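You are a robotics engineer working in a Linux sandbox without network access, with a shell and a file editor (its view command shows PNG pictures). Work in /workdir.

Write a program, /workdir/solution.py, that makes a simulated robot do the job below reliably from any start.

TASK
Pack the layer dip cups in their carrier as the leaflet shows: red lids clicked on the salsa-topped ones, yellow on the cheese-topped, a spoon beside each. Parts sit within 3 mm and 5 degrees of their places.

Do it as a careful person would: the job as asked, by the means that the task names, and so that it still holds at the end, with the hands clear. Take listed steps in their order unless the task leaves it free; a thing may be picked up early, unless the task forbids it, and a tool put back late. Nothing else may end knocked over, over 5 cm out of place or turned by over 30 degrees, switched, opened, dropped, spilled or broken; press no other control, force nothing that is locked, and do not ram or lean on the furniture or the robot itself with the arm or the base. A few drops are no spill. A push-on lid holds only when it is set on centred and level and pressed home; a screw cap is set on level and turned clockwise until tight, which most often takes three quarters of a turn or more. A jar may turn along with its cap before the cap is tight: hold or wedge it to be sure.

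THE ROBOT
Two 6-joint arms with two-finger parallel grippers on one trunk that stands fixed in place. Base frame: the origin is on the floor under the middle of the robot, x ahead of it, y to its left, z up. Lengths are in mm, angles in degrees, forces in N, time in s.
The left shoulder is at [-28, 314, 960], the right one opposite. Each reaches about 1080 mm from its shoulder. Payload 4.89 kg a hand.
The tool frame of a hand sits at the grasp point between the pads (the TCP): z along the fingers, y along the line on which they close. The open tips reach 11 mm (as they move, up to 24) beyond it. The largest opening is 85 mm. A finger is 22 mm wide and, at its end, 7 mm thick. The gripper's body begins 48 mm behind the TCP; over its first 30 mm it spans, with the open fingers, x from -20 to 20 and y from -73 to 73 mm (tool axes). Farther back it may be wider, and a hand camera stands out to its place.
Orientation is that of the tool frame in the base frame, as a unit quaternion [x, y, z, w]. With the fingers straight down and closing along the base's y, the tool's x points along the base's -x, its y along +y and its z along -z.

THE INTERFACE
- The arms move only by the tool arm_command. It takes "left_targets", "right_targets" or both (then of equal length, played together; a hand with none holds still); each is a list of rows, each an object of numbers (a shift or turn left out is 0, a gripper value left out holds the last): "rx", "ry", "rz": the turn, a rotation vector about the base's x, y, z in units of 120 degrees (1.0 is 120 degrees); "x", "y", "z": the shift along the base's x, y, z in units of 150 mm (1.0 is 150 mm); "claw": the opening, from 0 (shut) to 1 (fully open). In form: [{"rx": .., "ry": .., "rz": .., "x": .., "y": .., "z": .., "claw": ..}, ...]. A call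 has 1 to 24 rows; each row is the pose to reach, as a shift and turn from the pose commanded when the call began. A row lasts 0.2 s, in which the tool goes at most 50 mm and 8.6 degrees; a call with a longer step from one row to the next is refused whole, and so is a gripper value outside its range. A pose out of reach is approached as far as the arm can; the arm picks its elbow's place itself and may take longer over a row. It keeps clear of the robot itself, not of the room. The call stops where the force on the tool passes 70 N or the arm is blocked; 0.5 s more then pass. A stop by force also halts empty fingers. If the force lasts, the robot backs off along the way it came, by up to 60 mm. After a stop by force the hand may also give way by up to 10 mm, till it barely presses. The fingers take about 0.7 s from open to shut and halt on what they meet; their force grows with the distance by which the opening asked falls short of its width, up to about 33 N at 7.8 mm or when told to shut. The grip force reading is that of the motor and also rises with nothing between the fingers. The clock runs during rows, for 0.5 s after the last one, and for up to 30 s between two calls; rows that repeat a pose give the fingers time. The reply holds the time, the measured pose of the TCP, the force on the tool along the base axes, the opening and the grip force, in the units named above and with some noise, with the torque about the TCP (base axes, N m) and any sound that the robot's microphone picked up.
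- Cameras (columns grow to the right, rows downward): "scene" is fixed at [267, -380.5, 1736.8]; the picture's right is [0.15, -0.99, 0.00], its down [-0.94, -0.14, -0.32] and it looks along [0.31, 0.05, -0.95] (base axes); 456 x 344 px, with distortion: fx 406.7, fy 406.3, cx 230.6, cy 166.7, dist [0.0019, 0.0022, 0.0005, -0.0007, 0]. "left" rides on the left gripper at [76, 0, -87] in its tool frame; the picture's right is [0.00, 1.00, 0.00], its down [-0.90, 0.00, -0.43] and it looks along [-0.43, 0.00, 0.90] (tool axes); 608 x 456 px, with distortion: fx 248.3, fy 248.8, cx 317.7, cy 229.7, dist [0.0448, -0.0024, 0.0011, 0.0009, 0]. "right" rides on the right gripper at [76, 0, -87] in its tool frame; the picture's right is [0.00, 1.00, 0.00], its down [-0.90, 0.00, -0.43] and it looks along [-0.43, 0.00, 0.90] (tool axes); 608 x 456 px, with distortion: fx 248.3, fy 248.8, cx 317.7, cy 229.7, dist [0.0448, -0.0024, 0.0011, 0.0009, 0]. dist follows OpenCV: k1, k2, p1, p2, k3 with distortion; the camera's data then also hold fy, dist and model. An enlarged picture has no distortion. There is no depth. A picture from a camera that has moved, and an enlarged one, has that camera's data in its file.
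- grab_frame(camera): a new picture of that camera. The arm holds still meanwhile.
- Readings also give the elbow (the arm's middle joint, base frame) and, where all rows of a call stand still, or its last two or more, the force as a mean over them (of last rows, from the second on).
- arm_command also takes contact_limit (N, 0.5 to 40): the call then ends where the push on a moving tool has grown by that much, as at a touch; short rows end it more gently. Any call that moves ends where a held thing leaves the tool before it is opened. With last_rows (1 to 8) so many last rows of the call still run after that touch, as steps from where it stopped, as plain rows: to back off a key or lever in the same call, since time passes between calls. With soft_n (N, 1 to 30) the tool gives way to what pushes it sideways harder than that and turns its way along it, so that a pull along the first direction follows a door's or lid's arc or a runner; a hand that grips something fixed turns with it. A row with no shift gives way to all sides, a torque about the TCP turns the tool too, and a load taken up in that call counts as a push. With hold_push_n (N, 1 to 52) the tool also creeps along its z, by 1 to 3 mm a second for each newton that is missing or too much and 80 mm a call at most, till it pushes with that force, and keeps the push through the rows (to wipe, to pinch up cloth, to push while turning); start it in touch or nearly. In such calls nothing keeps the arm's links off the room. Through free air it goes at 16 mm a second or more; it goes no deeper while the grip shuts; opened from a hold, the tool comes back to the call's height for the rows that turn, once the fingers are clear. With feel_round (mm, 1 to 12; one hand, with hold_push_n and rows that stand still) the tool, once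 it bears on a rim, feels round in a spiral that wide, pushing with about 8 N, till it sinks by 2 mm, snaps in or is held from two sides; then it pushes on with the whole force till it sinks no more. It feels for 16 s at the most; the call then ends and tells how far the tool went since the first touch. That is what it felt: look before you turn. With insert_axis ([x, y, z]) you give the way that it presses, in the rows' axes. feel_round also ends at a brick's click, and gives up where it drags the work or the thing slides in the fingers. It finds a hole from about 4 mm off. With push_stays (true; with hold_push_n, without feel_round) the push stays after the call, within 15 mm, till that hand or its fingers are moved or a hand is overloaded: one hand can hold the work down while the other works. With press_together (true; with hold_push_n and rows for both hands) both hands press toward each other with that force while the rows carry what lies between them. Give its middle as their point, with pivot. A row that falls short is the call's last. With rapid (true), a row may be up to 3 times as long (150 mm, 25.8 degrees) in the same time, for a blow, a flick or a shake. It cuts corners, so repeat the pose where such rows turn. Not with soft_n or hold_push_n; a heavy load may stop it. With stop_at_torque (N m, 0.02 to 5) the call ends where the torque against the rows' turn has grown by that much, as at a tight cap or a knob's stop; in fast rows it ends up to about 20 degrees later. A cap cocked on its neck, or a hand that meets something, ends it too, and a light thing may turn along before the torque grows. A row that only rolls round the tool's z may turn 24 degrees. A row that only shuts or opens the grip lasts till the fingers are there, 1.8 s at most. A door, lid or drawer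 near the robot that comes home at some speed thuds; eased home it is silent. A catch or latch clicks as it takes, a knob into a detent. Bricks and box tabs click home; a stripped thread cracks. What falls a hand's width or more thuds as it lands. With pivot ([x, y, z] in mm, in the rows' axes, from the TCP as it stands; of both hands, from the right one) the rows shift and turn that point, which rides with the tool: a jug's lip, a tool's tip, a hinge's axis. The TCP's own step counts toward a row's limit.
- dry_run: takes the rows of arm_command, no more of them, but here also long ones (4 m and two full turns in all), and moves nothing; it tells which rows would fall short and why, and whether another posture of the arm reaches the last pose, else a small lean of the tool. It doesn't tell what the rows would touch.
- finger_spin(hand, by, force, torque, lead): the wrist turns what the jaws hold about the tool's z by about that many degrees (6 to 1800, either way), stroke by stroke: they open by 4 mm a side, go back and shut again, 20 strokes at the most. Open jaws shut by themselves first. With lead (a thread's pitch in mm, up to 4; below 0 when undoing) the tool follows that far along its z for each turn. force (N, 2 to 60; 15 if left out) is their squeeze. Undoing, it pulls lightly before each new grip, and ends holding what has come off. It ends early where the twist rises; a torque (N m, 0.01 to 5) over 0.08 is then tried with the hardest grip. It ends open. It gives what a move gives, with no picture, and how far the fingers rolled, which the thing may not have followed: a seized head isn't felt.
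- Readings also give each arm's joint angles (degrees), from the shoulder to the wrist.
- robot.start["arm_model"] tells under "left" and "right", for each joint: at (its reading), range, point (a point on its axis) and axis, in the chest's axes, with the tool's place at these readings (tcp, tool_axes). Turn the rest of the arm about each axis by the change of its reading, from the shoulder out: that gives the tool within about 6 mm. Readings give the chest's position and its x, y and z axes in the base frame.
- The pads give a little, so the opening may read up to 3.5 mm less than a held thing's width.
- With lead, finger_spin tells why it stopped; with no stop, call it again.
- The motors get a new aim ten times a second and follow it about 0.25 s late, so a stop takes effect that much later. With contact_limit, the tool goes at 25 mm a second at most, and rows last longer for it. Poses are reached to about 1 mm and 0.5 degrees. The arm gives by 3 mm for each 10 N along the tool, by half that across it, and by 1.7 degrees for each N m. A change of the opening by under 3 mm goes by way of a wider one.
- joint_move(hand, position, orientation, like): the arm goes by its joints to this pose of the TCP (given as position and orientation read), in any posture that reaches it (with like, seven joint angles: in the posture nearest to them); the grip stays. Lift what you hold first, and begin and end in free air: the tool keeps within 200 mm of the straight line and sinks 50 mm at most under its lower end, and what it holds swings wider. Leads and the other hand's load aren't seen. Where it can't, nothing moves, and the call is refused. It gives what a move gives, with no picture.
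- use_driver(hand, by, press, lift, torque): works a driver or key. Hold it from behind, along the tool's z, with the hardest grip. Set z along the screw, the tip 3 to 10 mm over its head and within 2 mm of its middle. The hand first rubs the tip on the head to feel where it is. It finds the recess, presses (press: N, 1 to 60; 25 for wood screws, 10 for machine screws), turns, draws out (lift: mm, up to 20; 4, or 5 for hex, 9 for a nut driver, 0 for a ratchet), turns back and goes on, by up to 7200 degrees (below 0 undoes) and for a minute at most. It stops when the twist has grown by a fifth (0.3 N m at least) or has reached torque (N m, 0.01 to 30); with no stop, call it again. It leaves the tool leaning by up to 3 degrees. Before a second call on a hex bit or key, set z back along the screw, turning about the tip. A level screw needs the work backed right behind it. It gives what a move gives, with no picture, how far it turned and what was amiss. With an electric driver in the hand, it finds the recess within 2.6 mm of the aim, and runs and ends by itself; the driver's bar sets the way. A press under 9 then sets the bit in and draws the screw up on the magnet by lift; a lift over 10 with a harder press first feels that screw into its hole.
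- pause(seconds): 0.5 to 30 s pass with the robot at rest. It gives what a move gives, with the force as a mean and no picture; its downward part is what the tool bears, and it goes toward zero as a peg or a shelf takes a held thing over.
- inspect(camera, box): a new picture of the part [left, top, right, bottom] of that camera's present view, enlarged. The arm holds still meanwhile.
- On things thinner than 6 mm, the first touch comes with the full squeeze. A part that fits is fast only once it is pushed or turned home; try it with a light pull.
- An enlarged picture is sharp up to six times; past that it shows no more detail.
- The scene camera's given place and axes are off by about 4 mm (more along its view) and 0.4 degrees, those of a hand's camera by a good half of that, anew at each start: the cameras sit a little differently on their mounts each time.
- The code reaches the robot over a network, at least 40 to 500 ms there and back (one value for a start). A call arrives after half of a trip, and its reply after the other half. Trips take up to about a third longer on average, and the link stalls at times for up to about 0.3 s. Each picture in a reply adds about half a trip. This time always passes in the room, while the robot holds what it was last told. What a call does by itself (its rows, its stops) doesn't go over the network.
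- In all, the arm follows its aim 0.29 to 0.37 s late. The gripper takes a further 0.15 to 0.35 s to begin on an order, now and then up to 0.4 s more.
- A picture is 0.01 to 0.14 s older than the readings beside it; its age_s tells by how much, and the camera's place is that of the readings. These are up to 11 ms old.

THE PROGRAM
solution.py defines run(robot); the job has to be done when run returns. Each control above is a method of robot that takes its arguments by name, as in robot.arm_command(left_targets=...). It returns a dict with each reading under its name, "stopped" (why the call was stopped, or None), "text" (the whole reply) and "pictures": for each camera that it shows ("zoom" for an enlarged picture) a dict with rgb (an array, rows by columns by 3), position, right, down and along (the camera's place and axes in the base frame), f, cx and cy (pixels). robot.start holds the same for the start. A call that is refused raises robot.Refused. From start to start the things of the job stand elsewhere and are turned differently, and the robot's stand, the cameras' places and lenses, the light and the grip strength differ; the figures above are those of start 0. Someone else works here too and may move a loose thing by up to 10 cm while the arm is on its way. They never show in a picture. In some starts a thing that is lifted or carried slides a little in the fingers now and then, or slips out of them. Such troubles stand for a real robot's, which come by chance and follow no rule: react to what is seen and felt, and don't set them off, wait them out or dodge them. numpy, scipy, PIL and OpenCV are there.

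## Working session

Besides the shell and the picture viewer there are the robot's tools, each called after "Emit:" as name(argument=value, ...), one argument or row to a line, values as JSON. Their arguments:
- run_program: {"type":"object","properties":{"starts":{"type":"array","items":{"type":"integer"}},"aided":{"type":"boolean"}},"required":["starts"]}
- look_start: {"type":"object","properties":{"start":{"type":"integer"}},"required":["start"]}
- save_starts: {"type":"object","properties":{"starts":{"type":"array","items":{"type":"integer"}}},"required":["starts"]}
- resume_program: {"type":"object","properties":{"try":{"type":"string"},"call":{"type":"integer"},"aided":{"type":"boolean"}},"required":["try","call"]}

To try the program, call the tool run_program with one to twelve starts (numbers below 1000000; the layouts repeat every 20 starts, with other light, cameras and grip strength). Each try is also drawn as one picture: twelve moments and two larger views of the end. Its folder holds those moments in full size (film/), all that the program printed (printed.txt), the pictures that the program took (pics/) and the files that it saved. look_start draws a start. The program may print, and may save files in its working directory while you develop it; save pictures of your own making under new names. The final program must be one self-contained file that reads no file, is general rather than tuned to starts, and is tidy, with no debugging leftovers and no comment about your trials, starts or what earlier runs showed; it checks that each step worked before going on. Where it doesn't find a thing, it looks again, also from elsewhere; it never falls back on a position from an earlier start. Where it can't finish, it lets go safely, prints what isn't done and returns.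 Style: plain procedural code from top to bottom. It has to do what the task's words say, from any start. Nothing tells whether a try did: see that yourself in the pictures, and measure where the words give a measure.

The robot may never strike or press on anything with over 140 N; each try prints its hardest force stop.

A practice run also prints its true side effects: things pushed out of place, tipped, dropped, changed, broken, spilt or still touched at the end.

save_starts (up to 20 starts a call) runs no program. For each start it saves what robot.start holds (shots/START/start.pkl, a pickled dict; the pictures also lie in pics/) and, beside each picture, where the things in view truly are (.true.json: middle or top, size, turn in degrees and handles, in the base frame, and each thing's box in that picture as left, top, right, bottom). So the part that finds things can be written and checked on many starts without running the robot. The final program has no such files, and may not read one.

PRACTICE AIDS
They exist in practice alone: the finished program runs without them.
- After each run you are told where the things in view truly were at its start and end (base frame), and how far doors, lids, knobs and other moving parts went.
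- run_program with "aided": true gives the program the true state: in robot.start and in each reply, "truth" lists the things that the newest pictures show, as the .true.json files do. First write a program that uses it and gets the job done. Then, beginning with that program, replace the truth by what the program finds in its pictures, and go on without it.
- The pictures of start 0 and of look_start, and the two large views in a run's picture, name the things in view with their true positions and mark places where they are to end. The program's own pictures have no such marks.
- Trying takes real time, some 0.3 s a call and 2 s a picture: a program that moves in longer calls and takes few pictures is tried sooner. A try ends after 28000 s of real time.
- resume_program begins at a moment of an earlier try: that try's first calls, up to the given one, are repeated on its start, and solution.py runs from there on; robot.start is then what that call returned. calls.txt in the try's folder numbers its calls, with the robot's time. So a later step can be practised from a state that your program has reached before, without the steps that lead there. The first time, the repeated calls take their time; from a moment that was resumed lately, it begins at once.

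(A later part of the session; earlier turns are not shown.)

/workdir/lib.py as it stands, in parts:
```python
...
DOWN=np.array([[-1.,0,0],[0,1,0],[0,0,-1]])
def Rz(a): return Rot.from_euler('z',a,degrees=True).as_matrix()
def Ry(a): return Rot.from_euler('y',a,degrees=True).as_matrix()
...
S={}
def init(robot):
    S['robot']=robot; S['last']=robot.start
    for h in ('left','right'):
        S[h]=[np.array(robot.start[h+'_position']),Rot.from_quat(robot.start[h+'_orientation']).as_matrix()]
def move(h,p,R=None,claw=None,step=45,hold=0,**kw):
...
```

Emit:
run_program(
  starts=[0],
  aided=true,
)

```text
start 0: the program ran to its end; ended at 11 s after 13 calls; force stops 0; side effects: none; picture: runs/003_start0/film.png
truly, at the start (base frame, mm): cup carrier middle [685.0, -335.0, 756.0], turned -90.0 degrees; hot dip cup middle [754.0, -132.0, 774.0], turned -108.0 degrees; tasting spoon middle [487.0, -273.0, 793.0], turned -58.0 degrees; hot dip cup middle [485.0, -163.0, 774.0], turned -76.0 degrees; tasting spoon middle [507.0, -305.0, 793.0], turned -58.0 degrees; mild dip cup middle [665.0, -164.0, 774.0], turned 21.0 degrees; tasting spoon middle [527.0, -338.0, 793.0], turned -58.0 degrees; mild dip cup middle [574.0, -142.0, 774.0], turned 40.0 degrees; tasting spoon middle [547.0, -370.0, 793.0], turned -58.0 degrees; red cup lid middle [657.0, -536.0, 747.0], turned -175.0 degrees; red cup lid middle [541.0, -474.0, 747.0], turned -57.0 degrees; yellow cup lid middle [514.0, -575.0, 747.0], turned 103.0 degrees; yellow cup lid middle [760.0, -586.0, 747.0], turned -114.0 degrees; auger middle [665.0, -55.0, 839.0], turned -90.0 degrees; heat knob middle [505.0, -20.0, 749.0], turned -90.0 degrees; auger bearing middle [580.0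, -40.0, 757.0], turned -90.0 degrees
truly, at the end (base frame, mm): cup carrier middle [685.0, -335.0, 756.0], turned -90.0 degrees; hot dip cup middle [754.0, -132.0, 774.0], turned -108.0 degrees; tasting spoon middle [487.0, -273.0, 793.0], turned -58.0 degrees; hot dip cup middle [485.0, -163.0, 774.0], turned -76.0 degrees; tasting spoon middle [507.0, -305.0, 793.0], turned -58.0 degrees; mild dip cup middle [665.0, -164.0, 774.0], turned 21.0 degrees; tasting spoon middle [527.0, -338.0, 793.0], turned -58.0 degrees; mild dip cup middle [574.0, -142.0, 774.0], turned 40.0 degrees; tasting spoon middle [547.0, -370.0, 793.0], turned -58.0 degrees; red cup lid middle [657.0, -536.0, 747.0], turned -175.0 degrees; red cup lid middle [541.0, -474.0, 747.0], turned -57.0 degrees; yellow cup lid middle [514.0, -575.0, 747.0], turned 103.0 degrees; yellow cup lid middle [760.0, -586.0, 747.0], turned -114.0 degrees; spoon rest middle [516.0, -320.0, 752.0], turned -58.0 degrees; auger middle [665.0, -55.0, 839.0], turned -90.0 degrees; dip pack leaflet middle [941.0, -332.0, 873.0], turned -86.0 degrees
[-46.4, -301.7, 1354.3]
left joints allow a turn about the tool's z of: [210.0, -130.0]
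chest position: [0.2, 0.0, 959.9]
chest axes: [[1.0, 0.0, 0.0], [0.0, 1.0, 0.0], [0.0, 0.0, 1.0]]
dict_keys(['stopped', 'text', 'time', 'left_position', 'left_orientation', 'left_force', 'left_wrist_torque', 'left_finger_gap', 'left_grip_force', 'left_joint angles', 'left_elbow', 'right_position', 'right_orientation', 'right_force', 'right_wrist_torque', 'right_finger_gap', 'right_grip_force', 'right_joint angles', 'right_elbow', "left joints allow a turn about the tool's z of", 'chest position', 'chest axes', 'truth', 'pictures']) dict_keys([])
time: 6.3
left_position: [398.1, 249.7, 1119.6]
left_orientation: [0.0, 1.0, 0.0, 0.0]
left_force: [-0.6, -0.2, -0.7]
left_wrist_torque: [-0.02, 0.02, 0.03]
left_finger_gap: 85.3
left_grip_force: 0.1
left_joint angles: [6.0, -19.0, 0.0, 109.0, 90.1, 90.0, 6.0]
left_elbow: [-75.3, 430.0, 1364.0]
right_position: [623.4, -336.2, 1051.0]
right_orientation: [0.0, 1.0, -0.002, -0.001]
right_force: [0.5, 1.0, 0.1]
right_wrist_torque: [-0.02, 0.0, 0.03]
right_finger_gap: 85.2
right_grip_force: 0.1
right_joint angles: [-5.1, 9.7, 0.0, 93.0, 102.6, 90.2, -5.1]
right_elbow: [128.6, -419.7, 1378.9]
right joints allow a turn about the tool's z of: [180.0, -170.0]
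chest position: [0.4, 0.1, 959.9]
chest axes: [[1.0, 0.0002, -0.0001], [-0.0002, 1.0, 0.0], [0.0001, 0.0, 1.0]]
taken
2.69 times; it has an f, cx and cy of its own {'position': array([ 547.4, -336. , 1138.2]), 'right': array([ 6.0e-04,  1.0e+00, -1.5e-03]), 'down': array([9.027e-01, 1.000e-04, 4.301e-01]), 'along': array([ 0.4301, -0.0016, -0.9027]), 'f': 668.6, 'cx': 324.4, 'cy': 266.3, 'age_s': 0.034, 'rgb': (454, 608, 3)}
time: 8.8
left_position: [397.8, 249.6, 1119.7]
left_orientation: [0.0, 1.0, 0.0, 0.0]
left_force: [0.5, 0.6, -0.5]
left_wrist_torque: [0.0, -0.01, -0.03]
left_finger_gap: 85.3
left_grip_force: 0.0
left_joint angles: [6.0, -18.9, 0.0, 109.0, 90.0, 90.0, 6.0]
left_elbow: [-75.3, 430.0, 1364.0]
right_position: [625.2, -335.7, 1000.3]
right_orientation: [0.0, 0.953, 0.002, 0.302]
right_force: [-0.2, -0.3, 0.7]
right_wrist_torque: [-0.03, 0.0, -0.01]
right_finger_gap: 85.2
right_grip_force: 0.0
right_joint angles: [-6.9, 3.2, 0.0, 125.2, 163.3, 85.8, -5.6]
right_elbow: [84.9, -416.5, 1384.8]
right joints allow a turn about the tool's z of: [180.0, -170.0]
chest position: [0.1, 0.0, 959.9]
chest axes: [[1.0, -0.0001, 0.0001], [0.0001, 1.0, 0.0], [-0.0001, 0.0, 1.0]]
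```

```bash
cd /workdir; ls runs/003_start0 runs/003_start0/pics; cat runs/003_start0/calls.txt | cut -c1-200; head -c 5000 runs/003_start0/printed.txt | tail -c 2500
```

```text
runs/003_start0:
calls.txt
film
film.png
pics
printed.txt
solution.py

runs/003_start0/pics:
000_left.json
000_left.png
000_right.json
000_right.png
000_scene.json
000_scene.png
005_right.json
005_right.png
006_zoom.json
006_zoom.png
008_right.json
008_right.png
009_zoom.json
009_zoom.png
010_zoom.json
010_zoom.png
011_zoom.json
011_zoom.png
012_zoom.json
012_zoom.png
013_zoom.json
013_zoom.png
014_scene.json
014_scene.png
1 1.3 s arm_command
2 3.8 s arm_command
3 6.3 s arm_command
4 6.5 s grab_frame
5 6.9 s inspect
6 8.8 s arm_command
7 9.0 s grab_frame
8 9.4 s inspect
9 9.7 s inspect
10 10.1 s inspect
11 10.4 s inspect
12 10.8 s inspect
13 11.2 s grab_frame
 [39.7, 19.9, 0.0, 69.1, 89.2, 90.0, 39.7]
left_elbow: [166.9, 319.6, 1358.4]
right_position: [384.4, -568.2, 1056.3]
right_orientation: [0.0, 1.0, -0.001, 0.0]
right_force: [1.2, -0.1, -1.3]
right_wrist_torque: [-0.02, 0.03, -0.02]
right_finger_gap: 85.2
right_grip_force: 0.1
right_joint angles: [-46.6, -21.8, 0.0, 120.1, 98.4, 90.1, -46.6]
right_elbow: [-46.4, -301.7, 1354.3]
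left joints allow a turn about the tool's z of: [210.0, -130.0]
chest position: [0.2, 0.0, 959.9]
chest axes: [[1.0, 0.0, 0.0], [0.0, 1.0, 0.0], [0.0, 0.0, 1.0]]
dict_keys(['stopped', 'text', 'time', 'left_position', 'left_orientation', 'left_force', 'left_wrist_torque', 'left_finger_gap', 'left_grip_force', 'left_joint angles', 'left_elbow', 'right_position', 'right_orientation', 'right_force', 'right_wrist_torque', 'right_finger_gap', 'right_grip_force', 'right_joint angles', 'right_elbow', "left joints allow a turn about the tool's z of", 'chest position', 'chest axes', 'truth', 'pictures']) dict_keys([])
time: 6.3
left_position: [398.1, 249.7, 1119.6]
left_orientation: [0.0, 1.0, 0.0, 0.0]
left_force: [-0.6, -0.2, -0.7]
left_wrist_torque: [-0.02, 0.02, 0.03]
left_finger_gap: 85.3
left_grip_force: 0.1
left_joint angles: [6.0, -19.0, 0.0, 109.0, 90.1, 90.0, 6.0]
left_elbow: [-75.3, 430.0, 1364.0]
right_position: [623.4, -336.2, 1051.0]
right_orientation: [0.0, 1.0, -0.002, -0.001]
right_force: [0.5, 1.0, 0.1]
right_wrist_torque: [-0.02, 0.0, 0.03]
right_finger_gap: 85.2
right_grip_force: 0.1
right_joint angles: [-5.1, 9.7, 0.0, 93.0, 102.6, 90.2, -5.1]
right_elbow: [128.6, -419.7, 1378.9]
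right joints allow a turn about the tool's z of: [180.0, -170.0]
chest position: [0.4, 0.1, 959.9]
chest axes: [[1.0, 0.0002, -0.0001], [-0.0002, 1.0, 0.0], [0.0001, 0.0, 1.0]]
taken
2.69 times; it has an f, cx and cy of its own {'position': array([ 547.4, -336. , 1138.2]), 'right': array([ 6.0e-04,  1.0e+00, -1.5e-03]), 'down': array([9.027e-01, 1.000e-04, 4.301e-01]), 'along': array([ 0.4301, -0.0016, -0.9027]), 'f': 668.6, 'cx': 324.4, 'cy': 266.3, 'age_s': 0.034, 'rgb': (454, 608, 3)}
time: 8.8
left_position: [397.8, 249.6, 1119.7]
left_orientation: [0.0, 1.0, 0.0, 0.0]
left_force: [0.5, 0.6, -0.5]
left_wrist_torque: [0.0, -0.01, -0.03]
left_finger_gap: 85.3
left_grip_force: 0.0
left_joint angles: [6.0, -18.9, 0.0, 109.0, 90.0, 90.0, 6.0]
left_elbow: [-75.3, 430.0, 1364.0]
right_position: [625.2, -335.7, 1000.3]
right_orientation: [0.0, 0.953, 0.002, 0.302]
right_force: [-0.2, -0.3, 0.7]
righ
```

View /workdir/runs/003_start0/film.png

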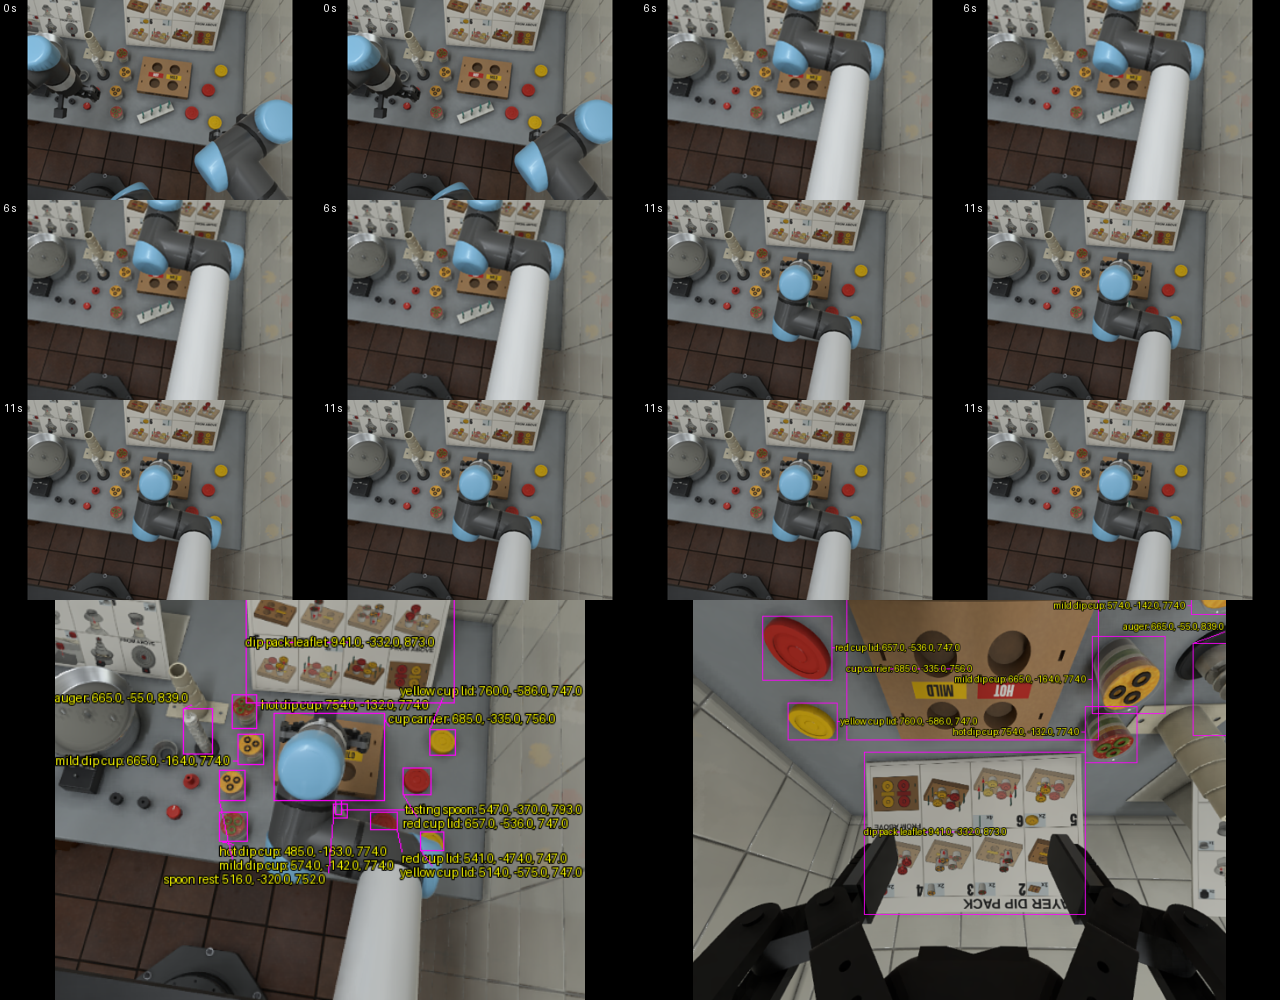

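```bash
cd /workdir; python3 -c "
from PIL import Image
W=Image.new('RGB',(1216,912))
for k,(n,pos) in enumerate([(13,(0,0)),(12,(608,0)),(11,(0,456)),(10,(608,456))]):
    W.paste(Image.open(f'runs/003_start0/pics/{n:03d}_zoom.png').rotate(180),pos)
W.resize((1824,1368),Image.LANCZOS).save('m.png')
"
```

```text
(no output)
```

View /workdir/m.png

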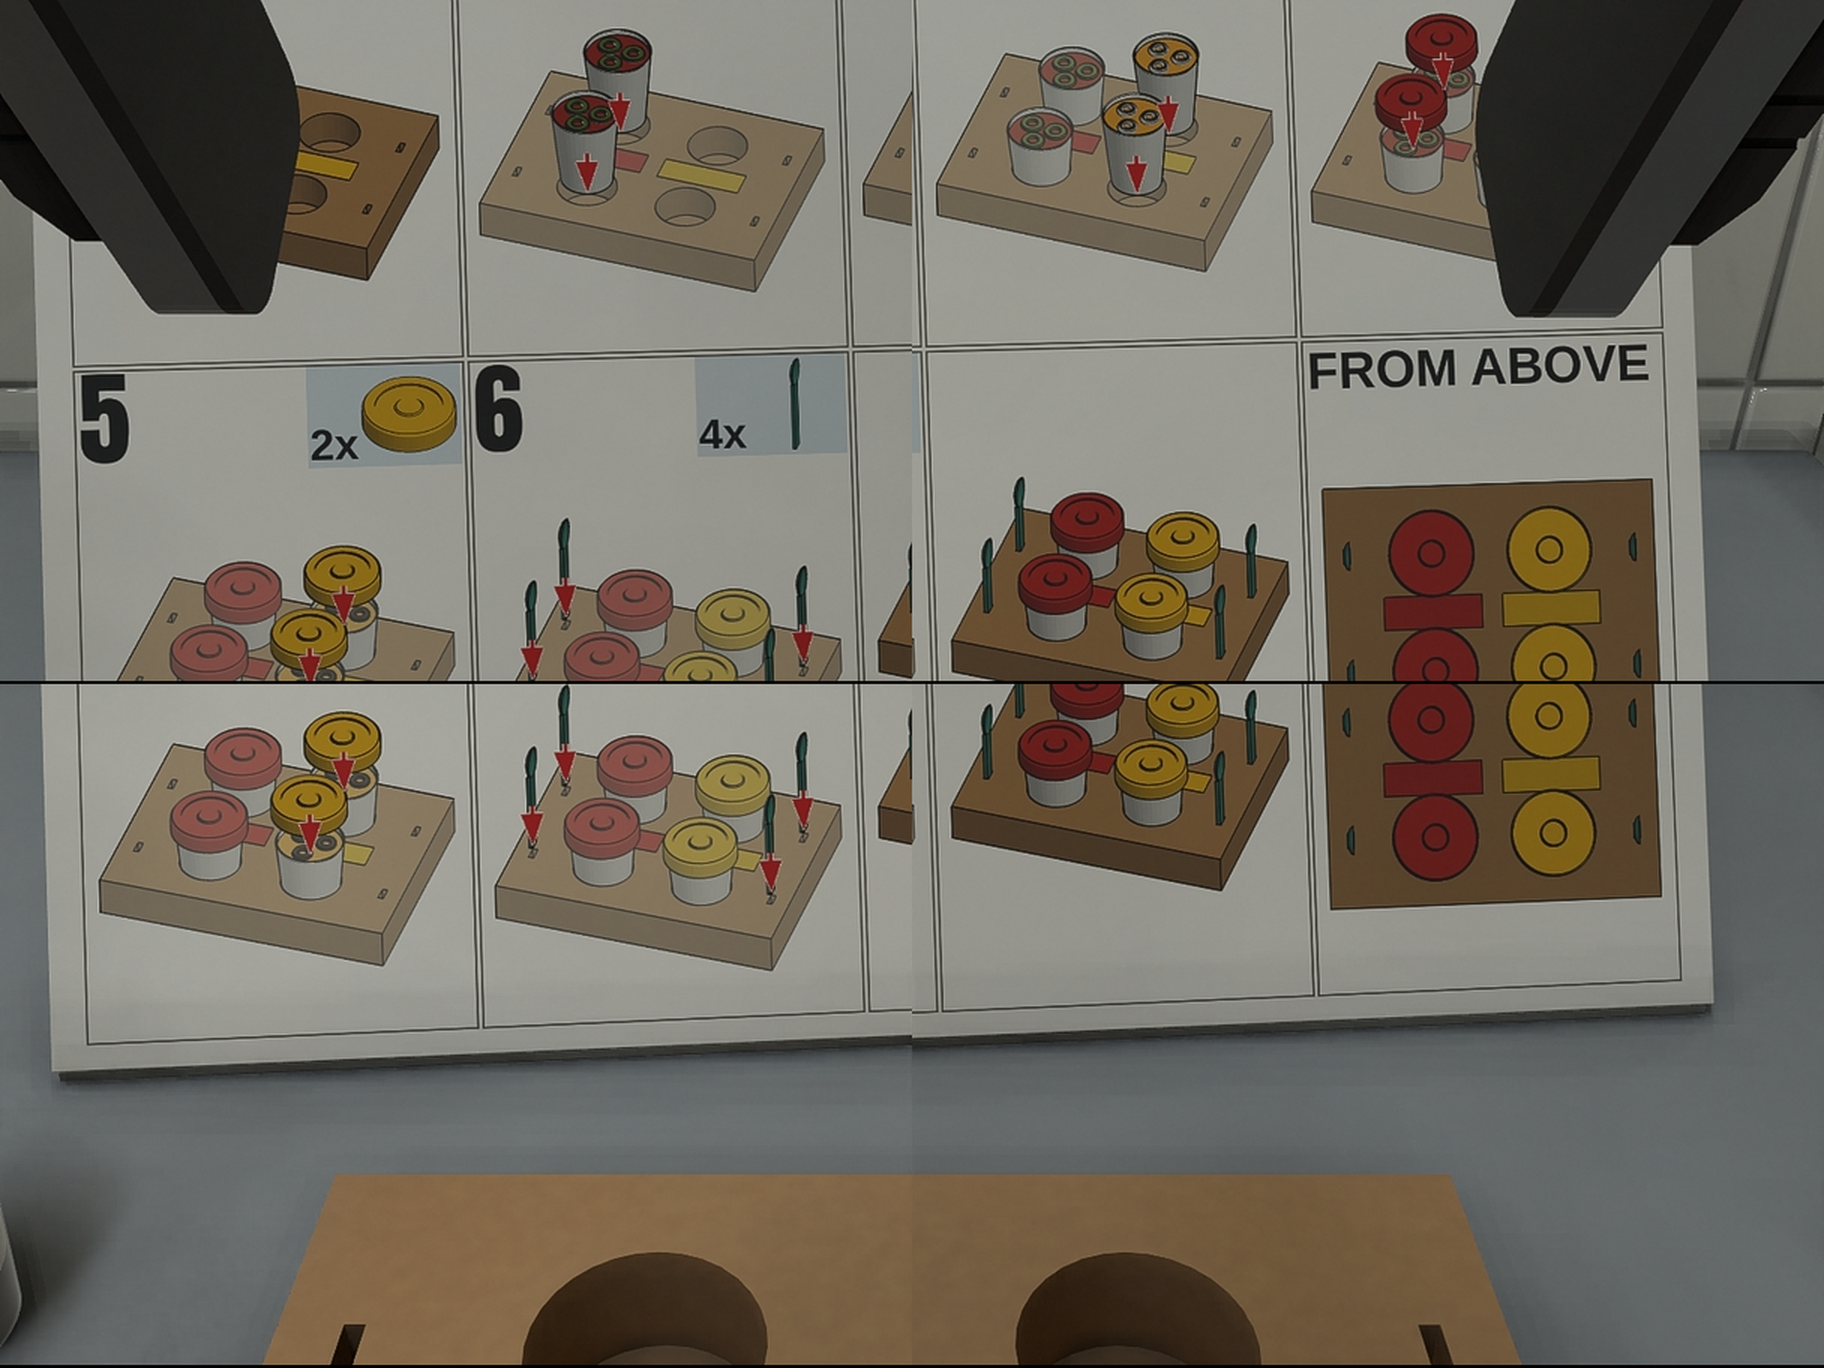

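View /workdir/runs/003_start0/pics/006_zoom.png

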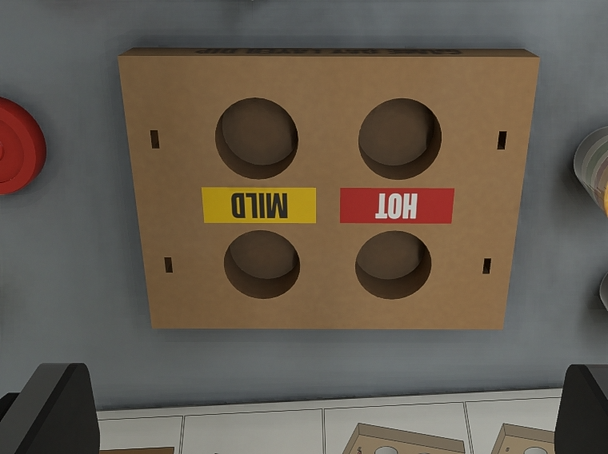

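```bash
cd /workdir; cat >> lib.py <<'E'
def project(pic,P):
    P=np.atleast_2d(P)-pic['position']
    z=P@pic['along']; x=P@pic['right']/z; y=P@pic['down']/z
    if 'dist' in pic:
        k1,k2,p1,p2,k3=pic['dist']; r2=x*x+y*y; g=1+k1*r2+k2*r2**2+k3*r2**3
        x,y=x*g+2*p1*x*y+p2*(r2+2*x*x),y*g+p1*(r2+2*y*y)+2*p2*x*y
    return np.c_[pic['cx']+pic['f']*x,pic['cy']+pic.get('fy',pic['f'])*y]
def campose(h,R,p):
    pic=dict(S['robot'].start['pictures'][h])
    R0=Rot.from_quat(S['robot'].start[h+'_orientation']).as_matrix(); p0=np.array(S['robot'].start[h+'_position'])
    D=R@R0.T
    pic['position']=p+D@(pic['position']-p0)
    for k in ('right','down','along'): pic[k]=D@pic[k]
    return pic
def zoom(h,P,half):
    pic=campose(h,S[h][1],S[h][0]); u,v=project(pic,P)[0]
    w=max(51,half*pic['f']/np.linalg.norm(P-pic['position']))
    u=np.clip(u,w,608-w); v=np.clip(v,w*.75,456-w*.75)
    return S['robot'].inspect(camera=h,box=[int(u-w),int(v-w*.75),int(u+w),int(v+w*.75)])
E
cat > body.py <<'E'
def run(robot):
    init(robot)
    T=robot.start['truth']
    g=lambda n:[np.array(t['centre']) for t in T if t['name']==n]
    c=g('cup carrier')[0]
    move('left',S['left'][0]+[0,0,100]); move('left',[400,250,1120])
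    move('right',[c[0]-60,c[1],1050],DOWN)
    move('right',[800,-440,920],Ry(-30)@DOWN)
    robot.grab_frame(camera='right')
    zoom('right',np.array([900,-470,800.]),60)
    zoom('right',np.array([900,-380,800.]),60)
    move('right',[c[0],c[1],1000],DOWN)
    move('right',[c[0]+40,c[1],920],Ry(15)@DOWN)
    robot.grab_frame(camera='right')
    zoom('right',c+[0,0,16],140)
    zoom('right',c+[-40,97,16],10)
    zoom('right',c+[-40,40,16],10)
    move('right',[c[0],c[1],1000],DOWN)
    sp=g('tasting spoon')
    s=sp[1]
    R=Rz(32)@Ry(-35)@DOWN
    move('right',s+Rz(32)@[-60,0,110],R)
    robot.grab_frame(camera='right')
    zoom('right',s+[0,0,0],80)
    zoom('right',s+[0,0,30],10)
    move('right',s+[0,0,200],DOWN)
    R=Rz(-38)@Ry(-35)@DOWN
    move('right',sp[0]+Rz(-38)@[-60,0,110],R)
    robot.grab_frame(camera='right')
    zoom('right',sp[0]+[0,0,0],80)
    zoom('right',sp[0]+[0,0,30],10)
    move('right',s+[0,0,200],DOWN)
    cup=g('hot dip cup')[1]
    move('right',cup+[-90,0,110],Ry(-35)@DOWN)
    robot.grab_frame(camera='right')
    zoom('right',cup,60)
    move('right',s+[0,0,200],DOWN)
    lid=g('red cup lid')[1]
    move('right',lid+[0,0,200],DOWN)
    move('right',lid+[-30,0,70],Ry(-20)@DOWN)
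    robot.grab_frame(camera='right')
    zoom('right',lid,45)
    move('right',lid+[0,0,200],DOWN)
E
cat lib.py body.py > solution.py
cat > mont.py <<'E'
import sys,glob
from PIL import Image
d=sys.argv[1]; cols=int(sys.argv[2]); ns=sys.argv[3:]
fs=[sorted(glob.glob(f'{d}/pics/{int(n):03d}_*.png'))[0] for n in ns]
W=Image.new('RGB',(608*cols,456*((len(fs)+cols-1)//cols)))
for i,f in enumerate(fs): W.paste(Image.open(f).rotate(180),((i%cols)*608,(i//cols)*456))
W.save('m.png')
E
```

```text
(no output)
```

Emit:
run_program(
  starts=[0],
  aided=true,
)

```text
start 0: the program ran to its end; ended at 38 s after 33 calls; force stops 0; side effects: none; picture: runs/004_start0/film.png
truly, at the start (base frame, mm): cup carrier middle [685.0, -335.0, 756.0], turned -90.0 degrees; hot dip cup middle [754.0, -132.0, 774.0], turned -108.0 degrees; tasting spoon middle [487.0, -273.0, 793.0], turned -58.0 degrees; hot dip cup middle [485.0, -163.0, 774.0], turned -76.0 degrees; tasting spoon middle [507.0, -305.0, 793.0], turned -58.0 degrees; mild dip cup middle [665.0, -164.0, 774.0], turned 21.0 degrees; tasting spoon middle [527.0, -338.0, 793.0], turned -58.0 degrees; mild dip cup middle [574.0, -142.0, 774.0], turned 40.0 degrees; tasting spoon middle [547.0, -370.0, 793.0], turned -58.0 degrees; red cup lid middle [657.0, -536.0, 747.0], turned -175.0 degrees; red cup lid middle [541.0, -474.0, 747.0], turned -57.0 degrees; yellow cup lid middle [514.0, -575.0, 747.0], turned 103.0 degrees; yellow cup lid middle [760.0, -586.0, 747.0], turned -114.0 degrees; auger middle [665.0, -55.0, 839.0], turned -90.0 degrees; heat knob middle [505.0, -20.0, 749.0], turned -90.0 degrees; auger bearing middle [580.0, -40.0, 757.0], turned -90.0 degrees
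truly, at the end (base frame, mm): cup carrier middle [685.0, -335.0, 756.0], turned -90.0 degrees; hot dip cup middle [754.0, -132.0, 774.0], turned -108.0 degrees; tasting spoon middle [487.0, -273.0, 793.0], turned -58.0 degrees; hot dip cup middle [485.0, -163.0, 774.0], turned -76.0 degrees; tasting spoon middle [507.0, -305.0, 793.0], turned -58.0 degrees; mild dip cup middle [665.0, -164.0, 774.0], turned 21.0 degrees; tasting spoon middle [527.0, -338.0, 793.0], turned -58.0 degrees; mild dip cup middle [574.0, -142.0, 774.0], turned 40.0 degrees; tasting spoon middle [547.0, -370.0, 793.0], turned -58.0 degrees; red cup lid middle [657.0, -536.0, 747.0], turned -175.0 degrees; red cup lid middle [541.0, -474.0, 747.0], turned -57.0 degrees; yellow cup lid middle [514.0, -575.0, 747.0], turned 103.0 degrees; yellow cup lid middle [760.0, -586.0, 747.0], turned -114.0 degrees; spoon rest middle [516.0, -320.0, 752.0], turned -58.0 degrees; small fountain tier middle [501.0, 305.0, 755.0], turned -90.0 degrees; thumb nut middle [515.0, 110.0, 751.0], turned -90.0 degrees
```

```bash
cd /workdir; ls runs/004_start0/pics/*.png | xargs -n1 basename | tr '\n' ' '; python3 mont.py runs/004_start0 3 $(ls runs/004_start0/pics/*zoom.png | xargs -n1 basename | cut -c1-3)
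```

```text
000_left.png 000_right.png 000_scene.png 006_right.png 007_zoom.png 008_zoom.png 012_right.png 013_zoom.png 014_zoom.png 015_zoom.png 019_right.png 020_zoom.png 021_zoom.png 025_right.png 026_zoom.png 027_zoom.png 031_right.png 032_zoom.png 037_right.png 038_zoom.png 
```

View /workdir/m.png

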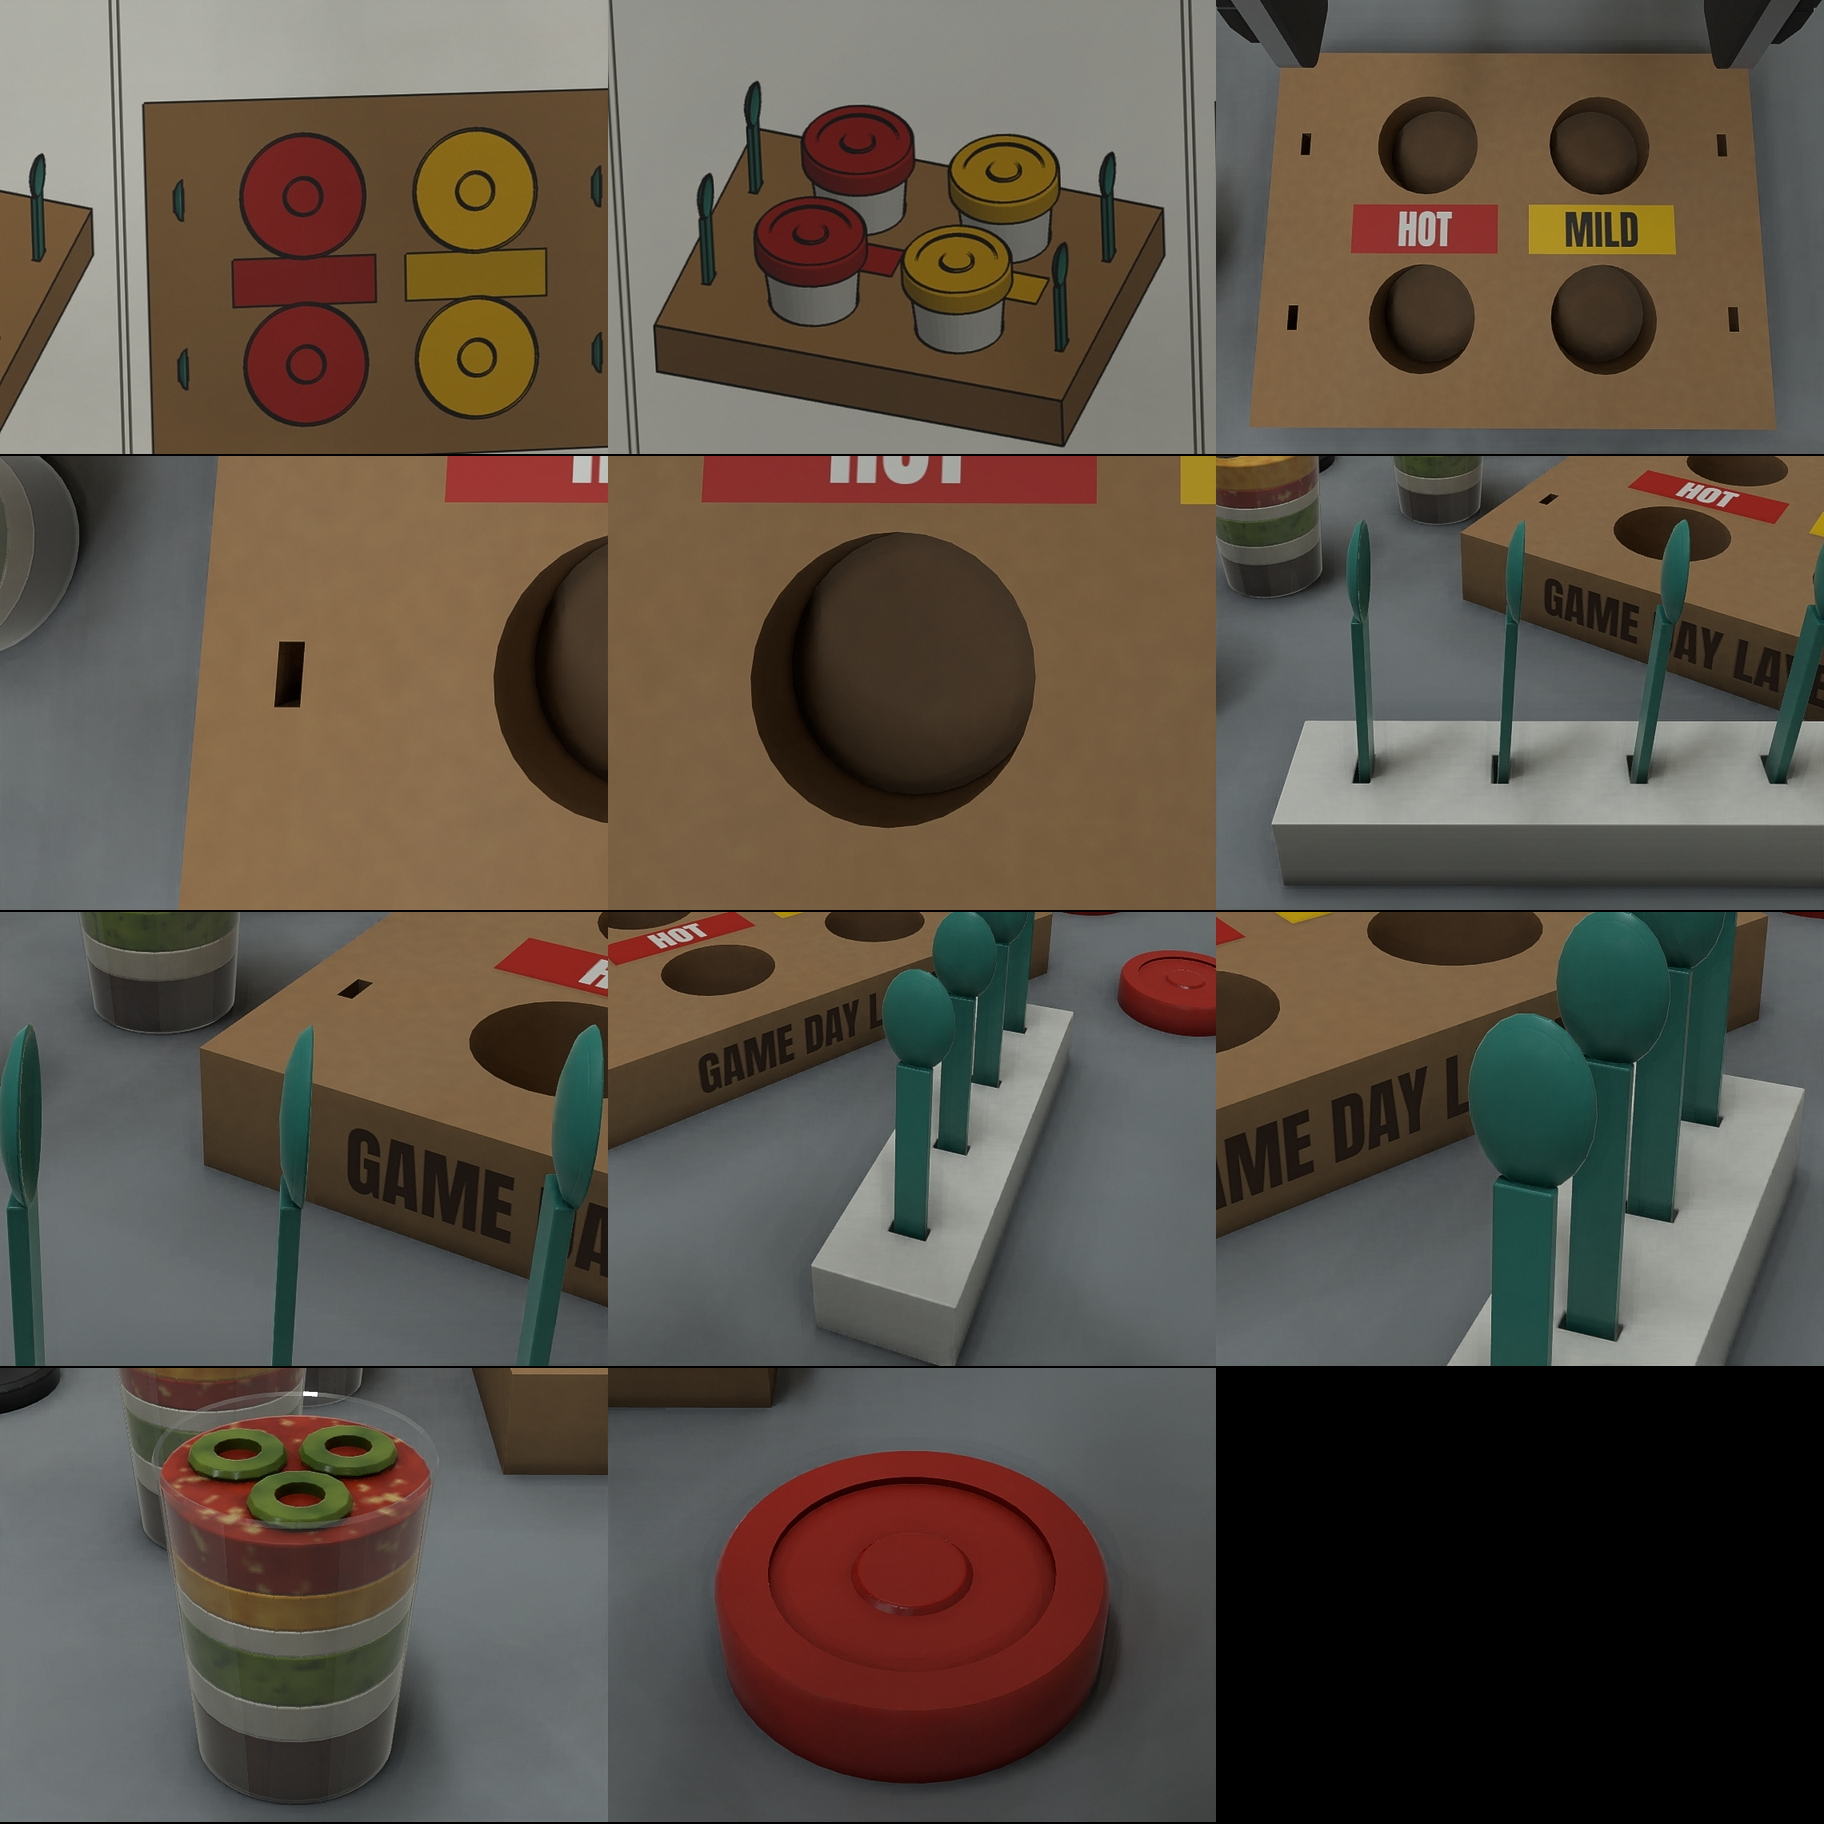

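```bash
cd /workdir; cat > tools.py <<'E'
import json,glob,numpy as np,cv2
from PIL import Image
def load(d,n,cam=None):
    f=sorted(glob.glob(f'{d}/pics/{int(n):03d}_{cam or "*"}.png'))[0]
    p=json.load(open(f[:-4]+'.json'))
    for k in ('position','right','down','along'): p[k]=np.array(p[k])
    p['rgb']=np.array(Image.open(f).convert('RGB'))
    return p
def rays(pic,uv):
    uv=np.atleast_2d(uv).astype(float)
    if 'dist' in pic:
        K=np.array([[pic['f'],0,pic['cx']],[0,pic['fy'],pic['cy']],[0,0,1]])
        xy=cv2.undistortPoints(uv[:,None],K,np.array(pic['dist'],float))[:,0]
    else: xy=(uv-[pic['cx'],pic['cy']])/pic['f']
    return xy[:,:1]*pic['right']+xy[:,1:]*pic['down']+pic['along']
def onz(pic,uv,z):
    d=rays(pic,uv); return pic['position']+d*((z-pic['position'][2])/d[:,2:])
def onplane(pic,uv,p,n):
    d=rays(pic,uv); return pic['position']+d*(((p-pic['position'])@n)/(d@n))[:,None]
E
cat > meas.py <<'E'
from tools import *
from lib import *
np.set_printoptions(precision=2,suppress=True)
for d,n in (('runs/004_start0',13),('runs/003_start0',6)):
    p=load(d,n); print({k:v for k,v in p.items() if k!='rgb'})
    s=0.1
    xs=np.arange(685-100,685+100,s); ys=np.arange(-335-130,-335+130,s)
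    X,Y=np.meshgrid(xs,ys,indexing='ij')
    uv=project(p,np.c_[X.ravel(),Y.ravel(),np.full(X.size,772.)]).reshape(*X.shape,2).astype(np.float32)
    o=cv2.remap(p['rgb'],uv[...,0],uv[...,1],cv2.INTER_LINEAR).astype(float)
    m=((o[...,0]>(100 if n==13 else 88))&(o[...,0]-o[...,2]>25)).astype(np.uint8)
    cs,h=cv2.findContours(m,cv2.RETR_CCOMP,cv2.CHAIN_APPROX_NONE)
    for c in cs:
        if cv2.contourArea(c)>2000:
            (a,b),(w,hh),ang=cv2.minAreaRect(c)
            print('%.2f %.2f  size %.2f %.2f ang %.1f'%(xs[0]+b*s-685,ys[0]+a*s+335,w*s,hh*s,ang), 'eqd %.2f'%(2*s*np.sqrt(cv2.contourArea(c)/np.pi)))
# spoon
def un(pt,ox,oy): return [607-(pt[0]-ox),455-(pt[1]-oy)]
p=load('runs/004_start0',20)
ax=Rz(-58)@[1,0,0]; ay=Rz(-58)@[0,1,0]; c=np.array([516,-320,0.])
for nm,pt,off in (('tip2',(1523,520),0),('neck2 l',(1507,620),-4.5),('neck2 r',(1518,620),-4.5),('foot2 l',(1499,783),-4.5),('foot2 r',(1509,783),-4.5),('bowl l',(1506,580),0),('bowl r',(1524,580),0),('tip1',(1363,520),0),('tip3',(1684,519),0)):
    P=onplane(p,un(pt,1216,456),c+ay*off,ay)[0]; print(nm,(P-c)@ax,P[2])
for pt in ((1305,721),(1272,824),(1491,783),(1509,783),(1494,755),(1352,783),(1372,783)):
    P=onz(p,un(pt,1216,456),764)[0]; print('rack',(P-c)@ax,(P-c)@ay)
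p=load('runs/004_start0',27)
for nm,pt in (('tip',(1530,1013)),('bl',(1468,1095)),('br',(1596,1105)),('nl',(1494,1180)),('nr',(1556,1186))):
    P=onplane(p,un(pt,1216,912),c+ax*-55,ax)[0]; print(nm,(P-c)@ay,P[2])
p=load('runs/004_start0',32); c=np.array([485,-163,0.])
for nm,pts,zs in (('rim',[(154,1452),(439,1462),(296,1392),(296,1529)],[808]),('top',[(162,1472),(431,1478),(296,1415),(296,1544)],[800,801,802,803,804]),('foot',[(199,1752),(391,1756),(296,1804)],[740])):
    for z in zs: print(nm,z,(onz(p,[un(q,0,1368) for q in pts],z)-c)[:,:2].ravel())
E
python3 meas.py
```

```text
{'position': array([ 672.7, -337.6, 1024.1]), 'right': array([0., 1., 0.]), 'down': array([ 0.98, -0.  ,  0.18]), 'along': array([ 0.18,  0.  , -0.98]), 'f': 553.8, 'cx': 305.8, 'cy': 305.1, 'age_s': 0.017}
-2.02 0.30  size 223.14 167.03 ang 0.2 eqd 213.85
56.07 -70.07  size 8.46 5.03 ang 51.0 eqd 5.06
37.15 96.55  size 4.70 10.70 ang 0.0 eqd 7.82
36.40 -96.32  size 5.16 11.24 ang 0.7 eqd 8.32
36.97 39.81  size 46.40 46.57 ang 39.8 eqd 46.48
36.68 -39.79  size 46.65 46.79 ang 51.3 eqd 46.70
-1.75 47.90  size 7.20 14.90 ang 0.0 eqd 10.30
-1.75 39.15  size 7.10 15.10 ang 0.0 eqd 11.13
-1.82 31.65  size 6.40 14.96 ang 1.3 eqd 7.79
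-2.00 -29.45  size 12.10 15.60 ang -0.0 eqd 13.91
-2.05 -38.30  size 3.00 15.50 ang 0.0 eqd 7.56
-2.10 -44.20  size 6.20 15.60 ang 0.0 eqd 8.38
-2.10 -52.05  size 7.70 15.60 ang 0.0 eqd 12.04
-40.35 96.95  size 4.70 10.70 ang 0.0 eqd 7.84
-41.05 -96.20  size 4.80 10.70 ang 0.0 eqd 7.96
-40.62 40.21  size 46.52 46.50 ang 39.8 eqd 46.51
-40.89 -39.46  size 46.57 46.62 ang 51.3 eqd 46.60
{'position': array([ 547.4, -336. , 1138.2]), 'right': array([ 0.,  1., -0.]), 'down': array([0.9 , 0.  , 0.43]), 'along': array([ 0.43, -0.  , -0.9 ]), 'f': 668.6, 'cx': 324.4, 'cy': 266.3, 'age_s': 0.034}
-2.78 0.29  size 223.16 167.28 ang 0.2 eqd 217.55
36.40 96.55  size 4.50 10.60 ang 0.0 eqd 7.54
35.70 -96.40  size 4.80 10.80 ang 0.0 eqd 7.92
36.22 39.87  size 46.01 46.10 ang 40.4 eqd 45.98
35.94 -39.72  size 46.21 46.13 ang 49.8 eqd 46.18
-2.15 47.75  size 6.90 14.50 ang 0.0 eqd 9.74
-2.15 39.14  size 6.97 14.72 ang 0.7 eqd 10.77
-2.25 31.45  size 6.10 14.50 ang 0.0 eqd 7.23
-2.45 -29.50  size 11.80 15.30 ang 0.0 eqd 13.13
-2.50 -38.30  size 2.80 15.20 ang 0.0 eqd 7.14
-2.50 -44.15  size 5.90 15.20 ang 0.0 eqd 7.88
-2.55 -52.05  size 7.50 15.30 ang 0.0 eqd 11.69
-41.05 96.90  size 4.40 10.50 ang 0.0 eqd 7.54
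-41.60 -96.25  size 4.70 10.80 ang 0.0 eqd 7.89
-41.22 40.17  size 46.11 46.20 ang 49.8 eqd 46.13
-41.50 -39.49  size 46.33 46.27 ang 50.8 eqd 46.27
tip2 -13.485398758136506 841.165047489361
neck2 l -17.368285564439528 816.2628117570998
neck2 r -14.71108452816776 816.2462310724861
foot2 l -19.976627855333007 762.4088356915081
foot2 r -17.245767402936433 762.3869226758433
bowl l -17.561072908598238 824.8343809498859
bowl r -13.219465990399206 824.8089246829115
tip1 -50.50457857607906 841.3625767837076
tip3 23.82945931537373 841.227829261674
rack -77.76825605349396 19.277354326615843
rack -77.89213972001514 -19.83319131121282
rack -22.101499693162257 -6.057935925500664
rack -17.23152047187963 -6.096612071758083
rack -21.47832188740759 4.614106044898165
rack -59.73136654314651 -5.759089017164867
rack -54.31450879072768 -5.802108334736716
tip -0.07840053602422174 842.5006099053566
bl 8.865227253233504 828.2288627272477
br -9.452430820750497 830.3900656429157
nl 5.14224758825741 815.0547413378703
nr -4.058192498552353 816.1667472540471
rim 808 [ -3.65  25.39  -7.48 -25.37  21.89  -0.06 -30.34  -0.12]
top 800 [  3.56  25.07   1.2  -25.19  27.99  -0.04 -22.03  -0.1 ]
top 801 [  1.72  24.84  -0.62 -24.96  25.93  -0.05 -23.64  -0.1 ]
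top 802 [ -0.12  24.61  -2.43 -24.74  23.87  -0.05 -25.25  -0.1 ]
top 803 [ -1.96  24.39  -4.25 -24.52  21.81  -0.05 -26.86  -0.11]
top 804 [ -3.8   24.16  -6.07 -24.29  19.75  -0.05 -28.47  -0.11]
foot 740 [ -6.03  19.82  -7.27 -19.39 -21.02  -0.05]
```

```bash
cd /workdir; cat > body.py <<'E'
np.set_printoptions(precision=2,suppress=True,linewidth=200)
def show(tag,r):
    extra=[l for l in r['text'].split('\n') if not l.startswith(('left','right','chest','time','truth'))]
    print(tag,'t',r['time'],r['right_position'],r['right_orientation'],'F',r['right_force'],'T',r['right_wrist_torque'],'gap',r['right_finger_gap'],r['right_grip_force'],r['stopped'],extra)
def meas():
    r=S['last']; return np.array(r['right_position']),Rot.from_quat(r['right_orientation']).as_matrix()
def go(p,R=None,tag='',**kw):
    R=S['want'] if R is None else R
    S['want']=R
    S['right']=list(meas())
    r=move('right',p,R,**kw); show('%s ->%s'%(tag,np.array(p)),r); return r
def grip(mm,n=1):
    r=S['robot'].arm_command(right_targets=[{'claw':mm/85}]*n); S['last']=r; show('grip %s'%mm,r)
def truth(names):
    r=S['robot'].grab_frame(camera='right')
    print('   truth',[(t['name'],t['centre'],t['yaw'],t['tilt']) for t in r['truth'] if any(n in t['name'] for n in names)])
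def run(robot):
    init(robot)
    T=robot.start['truth']
    g=lambda n:[np.array(t['centre']) for t in T if t['name']==n]
    c=g('cup carrier')[0]; cyaw=[t for t in T if t['name']=='cup carrier'][0]['yaw']
    C=Rz(cyaw)
    move('left',S['left'][0]+[0,0,100]); move('left',[400,300,1120])
    cup=g('hot dip cup')[1]
    R=Rz(90)@DOWN
    go([*cup[:2],1000],R,claw=70/85)
    go([*cup[:2],850]); go([*cup[:2],850]); go([*cup[:2],850])
    truth(['cup'])
    go([*cup[:2],804],contact_limit=4,step=10)
    grip(0); truth(['hot']); zoom('right',cup+[0,0,28],50)
    go([*cup[:2],870]); truth(['hot'])
    w=c+C@[-40,-39,0]
    go([*w[:2],870],Rz(45)@DOWN); go([*w[:2],846]); go([*w[:2],846]); truth(['hot'])
    go([*w[:2],815],contact_limit=4,step=5)
    go([*w[:2],800],contact_limit=3,step=1)
    show('pause',robot.pause(seconds=0.5))
    grip(64); go([*w[:2],880]); truth(['hot','carrier'])
    lid=g('red cup lid')[1]
    go([*lid[:2],900],DOWN,claw=75/85); go([*lid[:2],800]); go([*lid[:2],800]); truth(['red'])
    go([*lid[:2],762],contact_limit=4,step=10)
    grip(0); truth(['red']); zoom('right',lid,50)
    go([*lid[:2],900]); truth(['red']); zoom('right',lid+[0,0,138],50)
    go([*w[:2],900],Rz(45)@DOWN); go([*w[:2],845]); go([*w[:2],845]); truth(['hot','red'])
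    go([*w[:2],824],contact_limit=3,step=1); truth(['hot','red'])
    for i in range(12):
        S['last']=robot.arm_command(right_targets=[{'z':-1/150}]); show('press',S['last'])
        if S['last']['right_force'][2]>35: break
    truth(['hot','red'])
    grip(68); go([*w[:2],900]); truth(['hot','red','carrier'])
    sp=g('tasting spoon')[0]; syaw=[t for t in T if t['name']=='tasting spoon'][0]['yaw']
    sp=sp+Rz(syaw)@[1.5,0,0]
    R=Rz(syaw+90)@DOWN
    go([*sp[:2],900],R,claw=20/85); go([*sp[:2],880]); go([*sp[:2],880]); truth(['spoon'])
    go([*sp[:2],836],contact_limit=4,step=10); zoom('right',sp+[0,0,20],60)
    grip(0); truth(['spoon']); zoom('right',sp+[0,0,20],60)
    go([*sp[:2],920]); truth(['spoon']); zoom('right',sp+[0,0,104],60); zoom('right',sp+[0,0,35],10)
    s=c+C@[-97,-39,0]
    go([*s[:2],920],Rz(cyaw+90)@DOWN); go([*s[:2],870]); go([*s[:2],870]); truth(['spoon']); zoom('right',s+[0,0,16],10)
    go([*s[:2],855],contact_limit=3,step=1); truth(['spoon']); zoom('right',s+[0,0,16],10)
    go([*s[:2],832],contact_limit=3,step=1); truth(['spoon']); zoom('right',s+[0,0,16],10)
    grip(16); go([*s[:2],920]); truth(['spoon','cup'])
E
cat lib.py body.py > solution.py
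```

```text
(no output)
```

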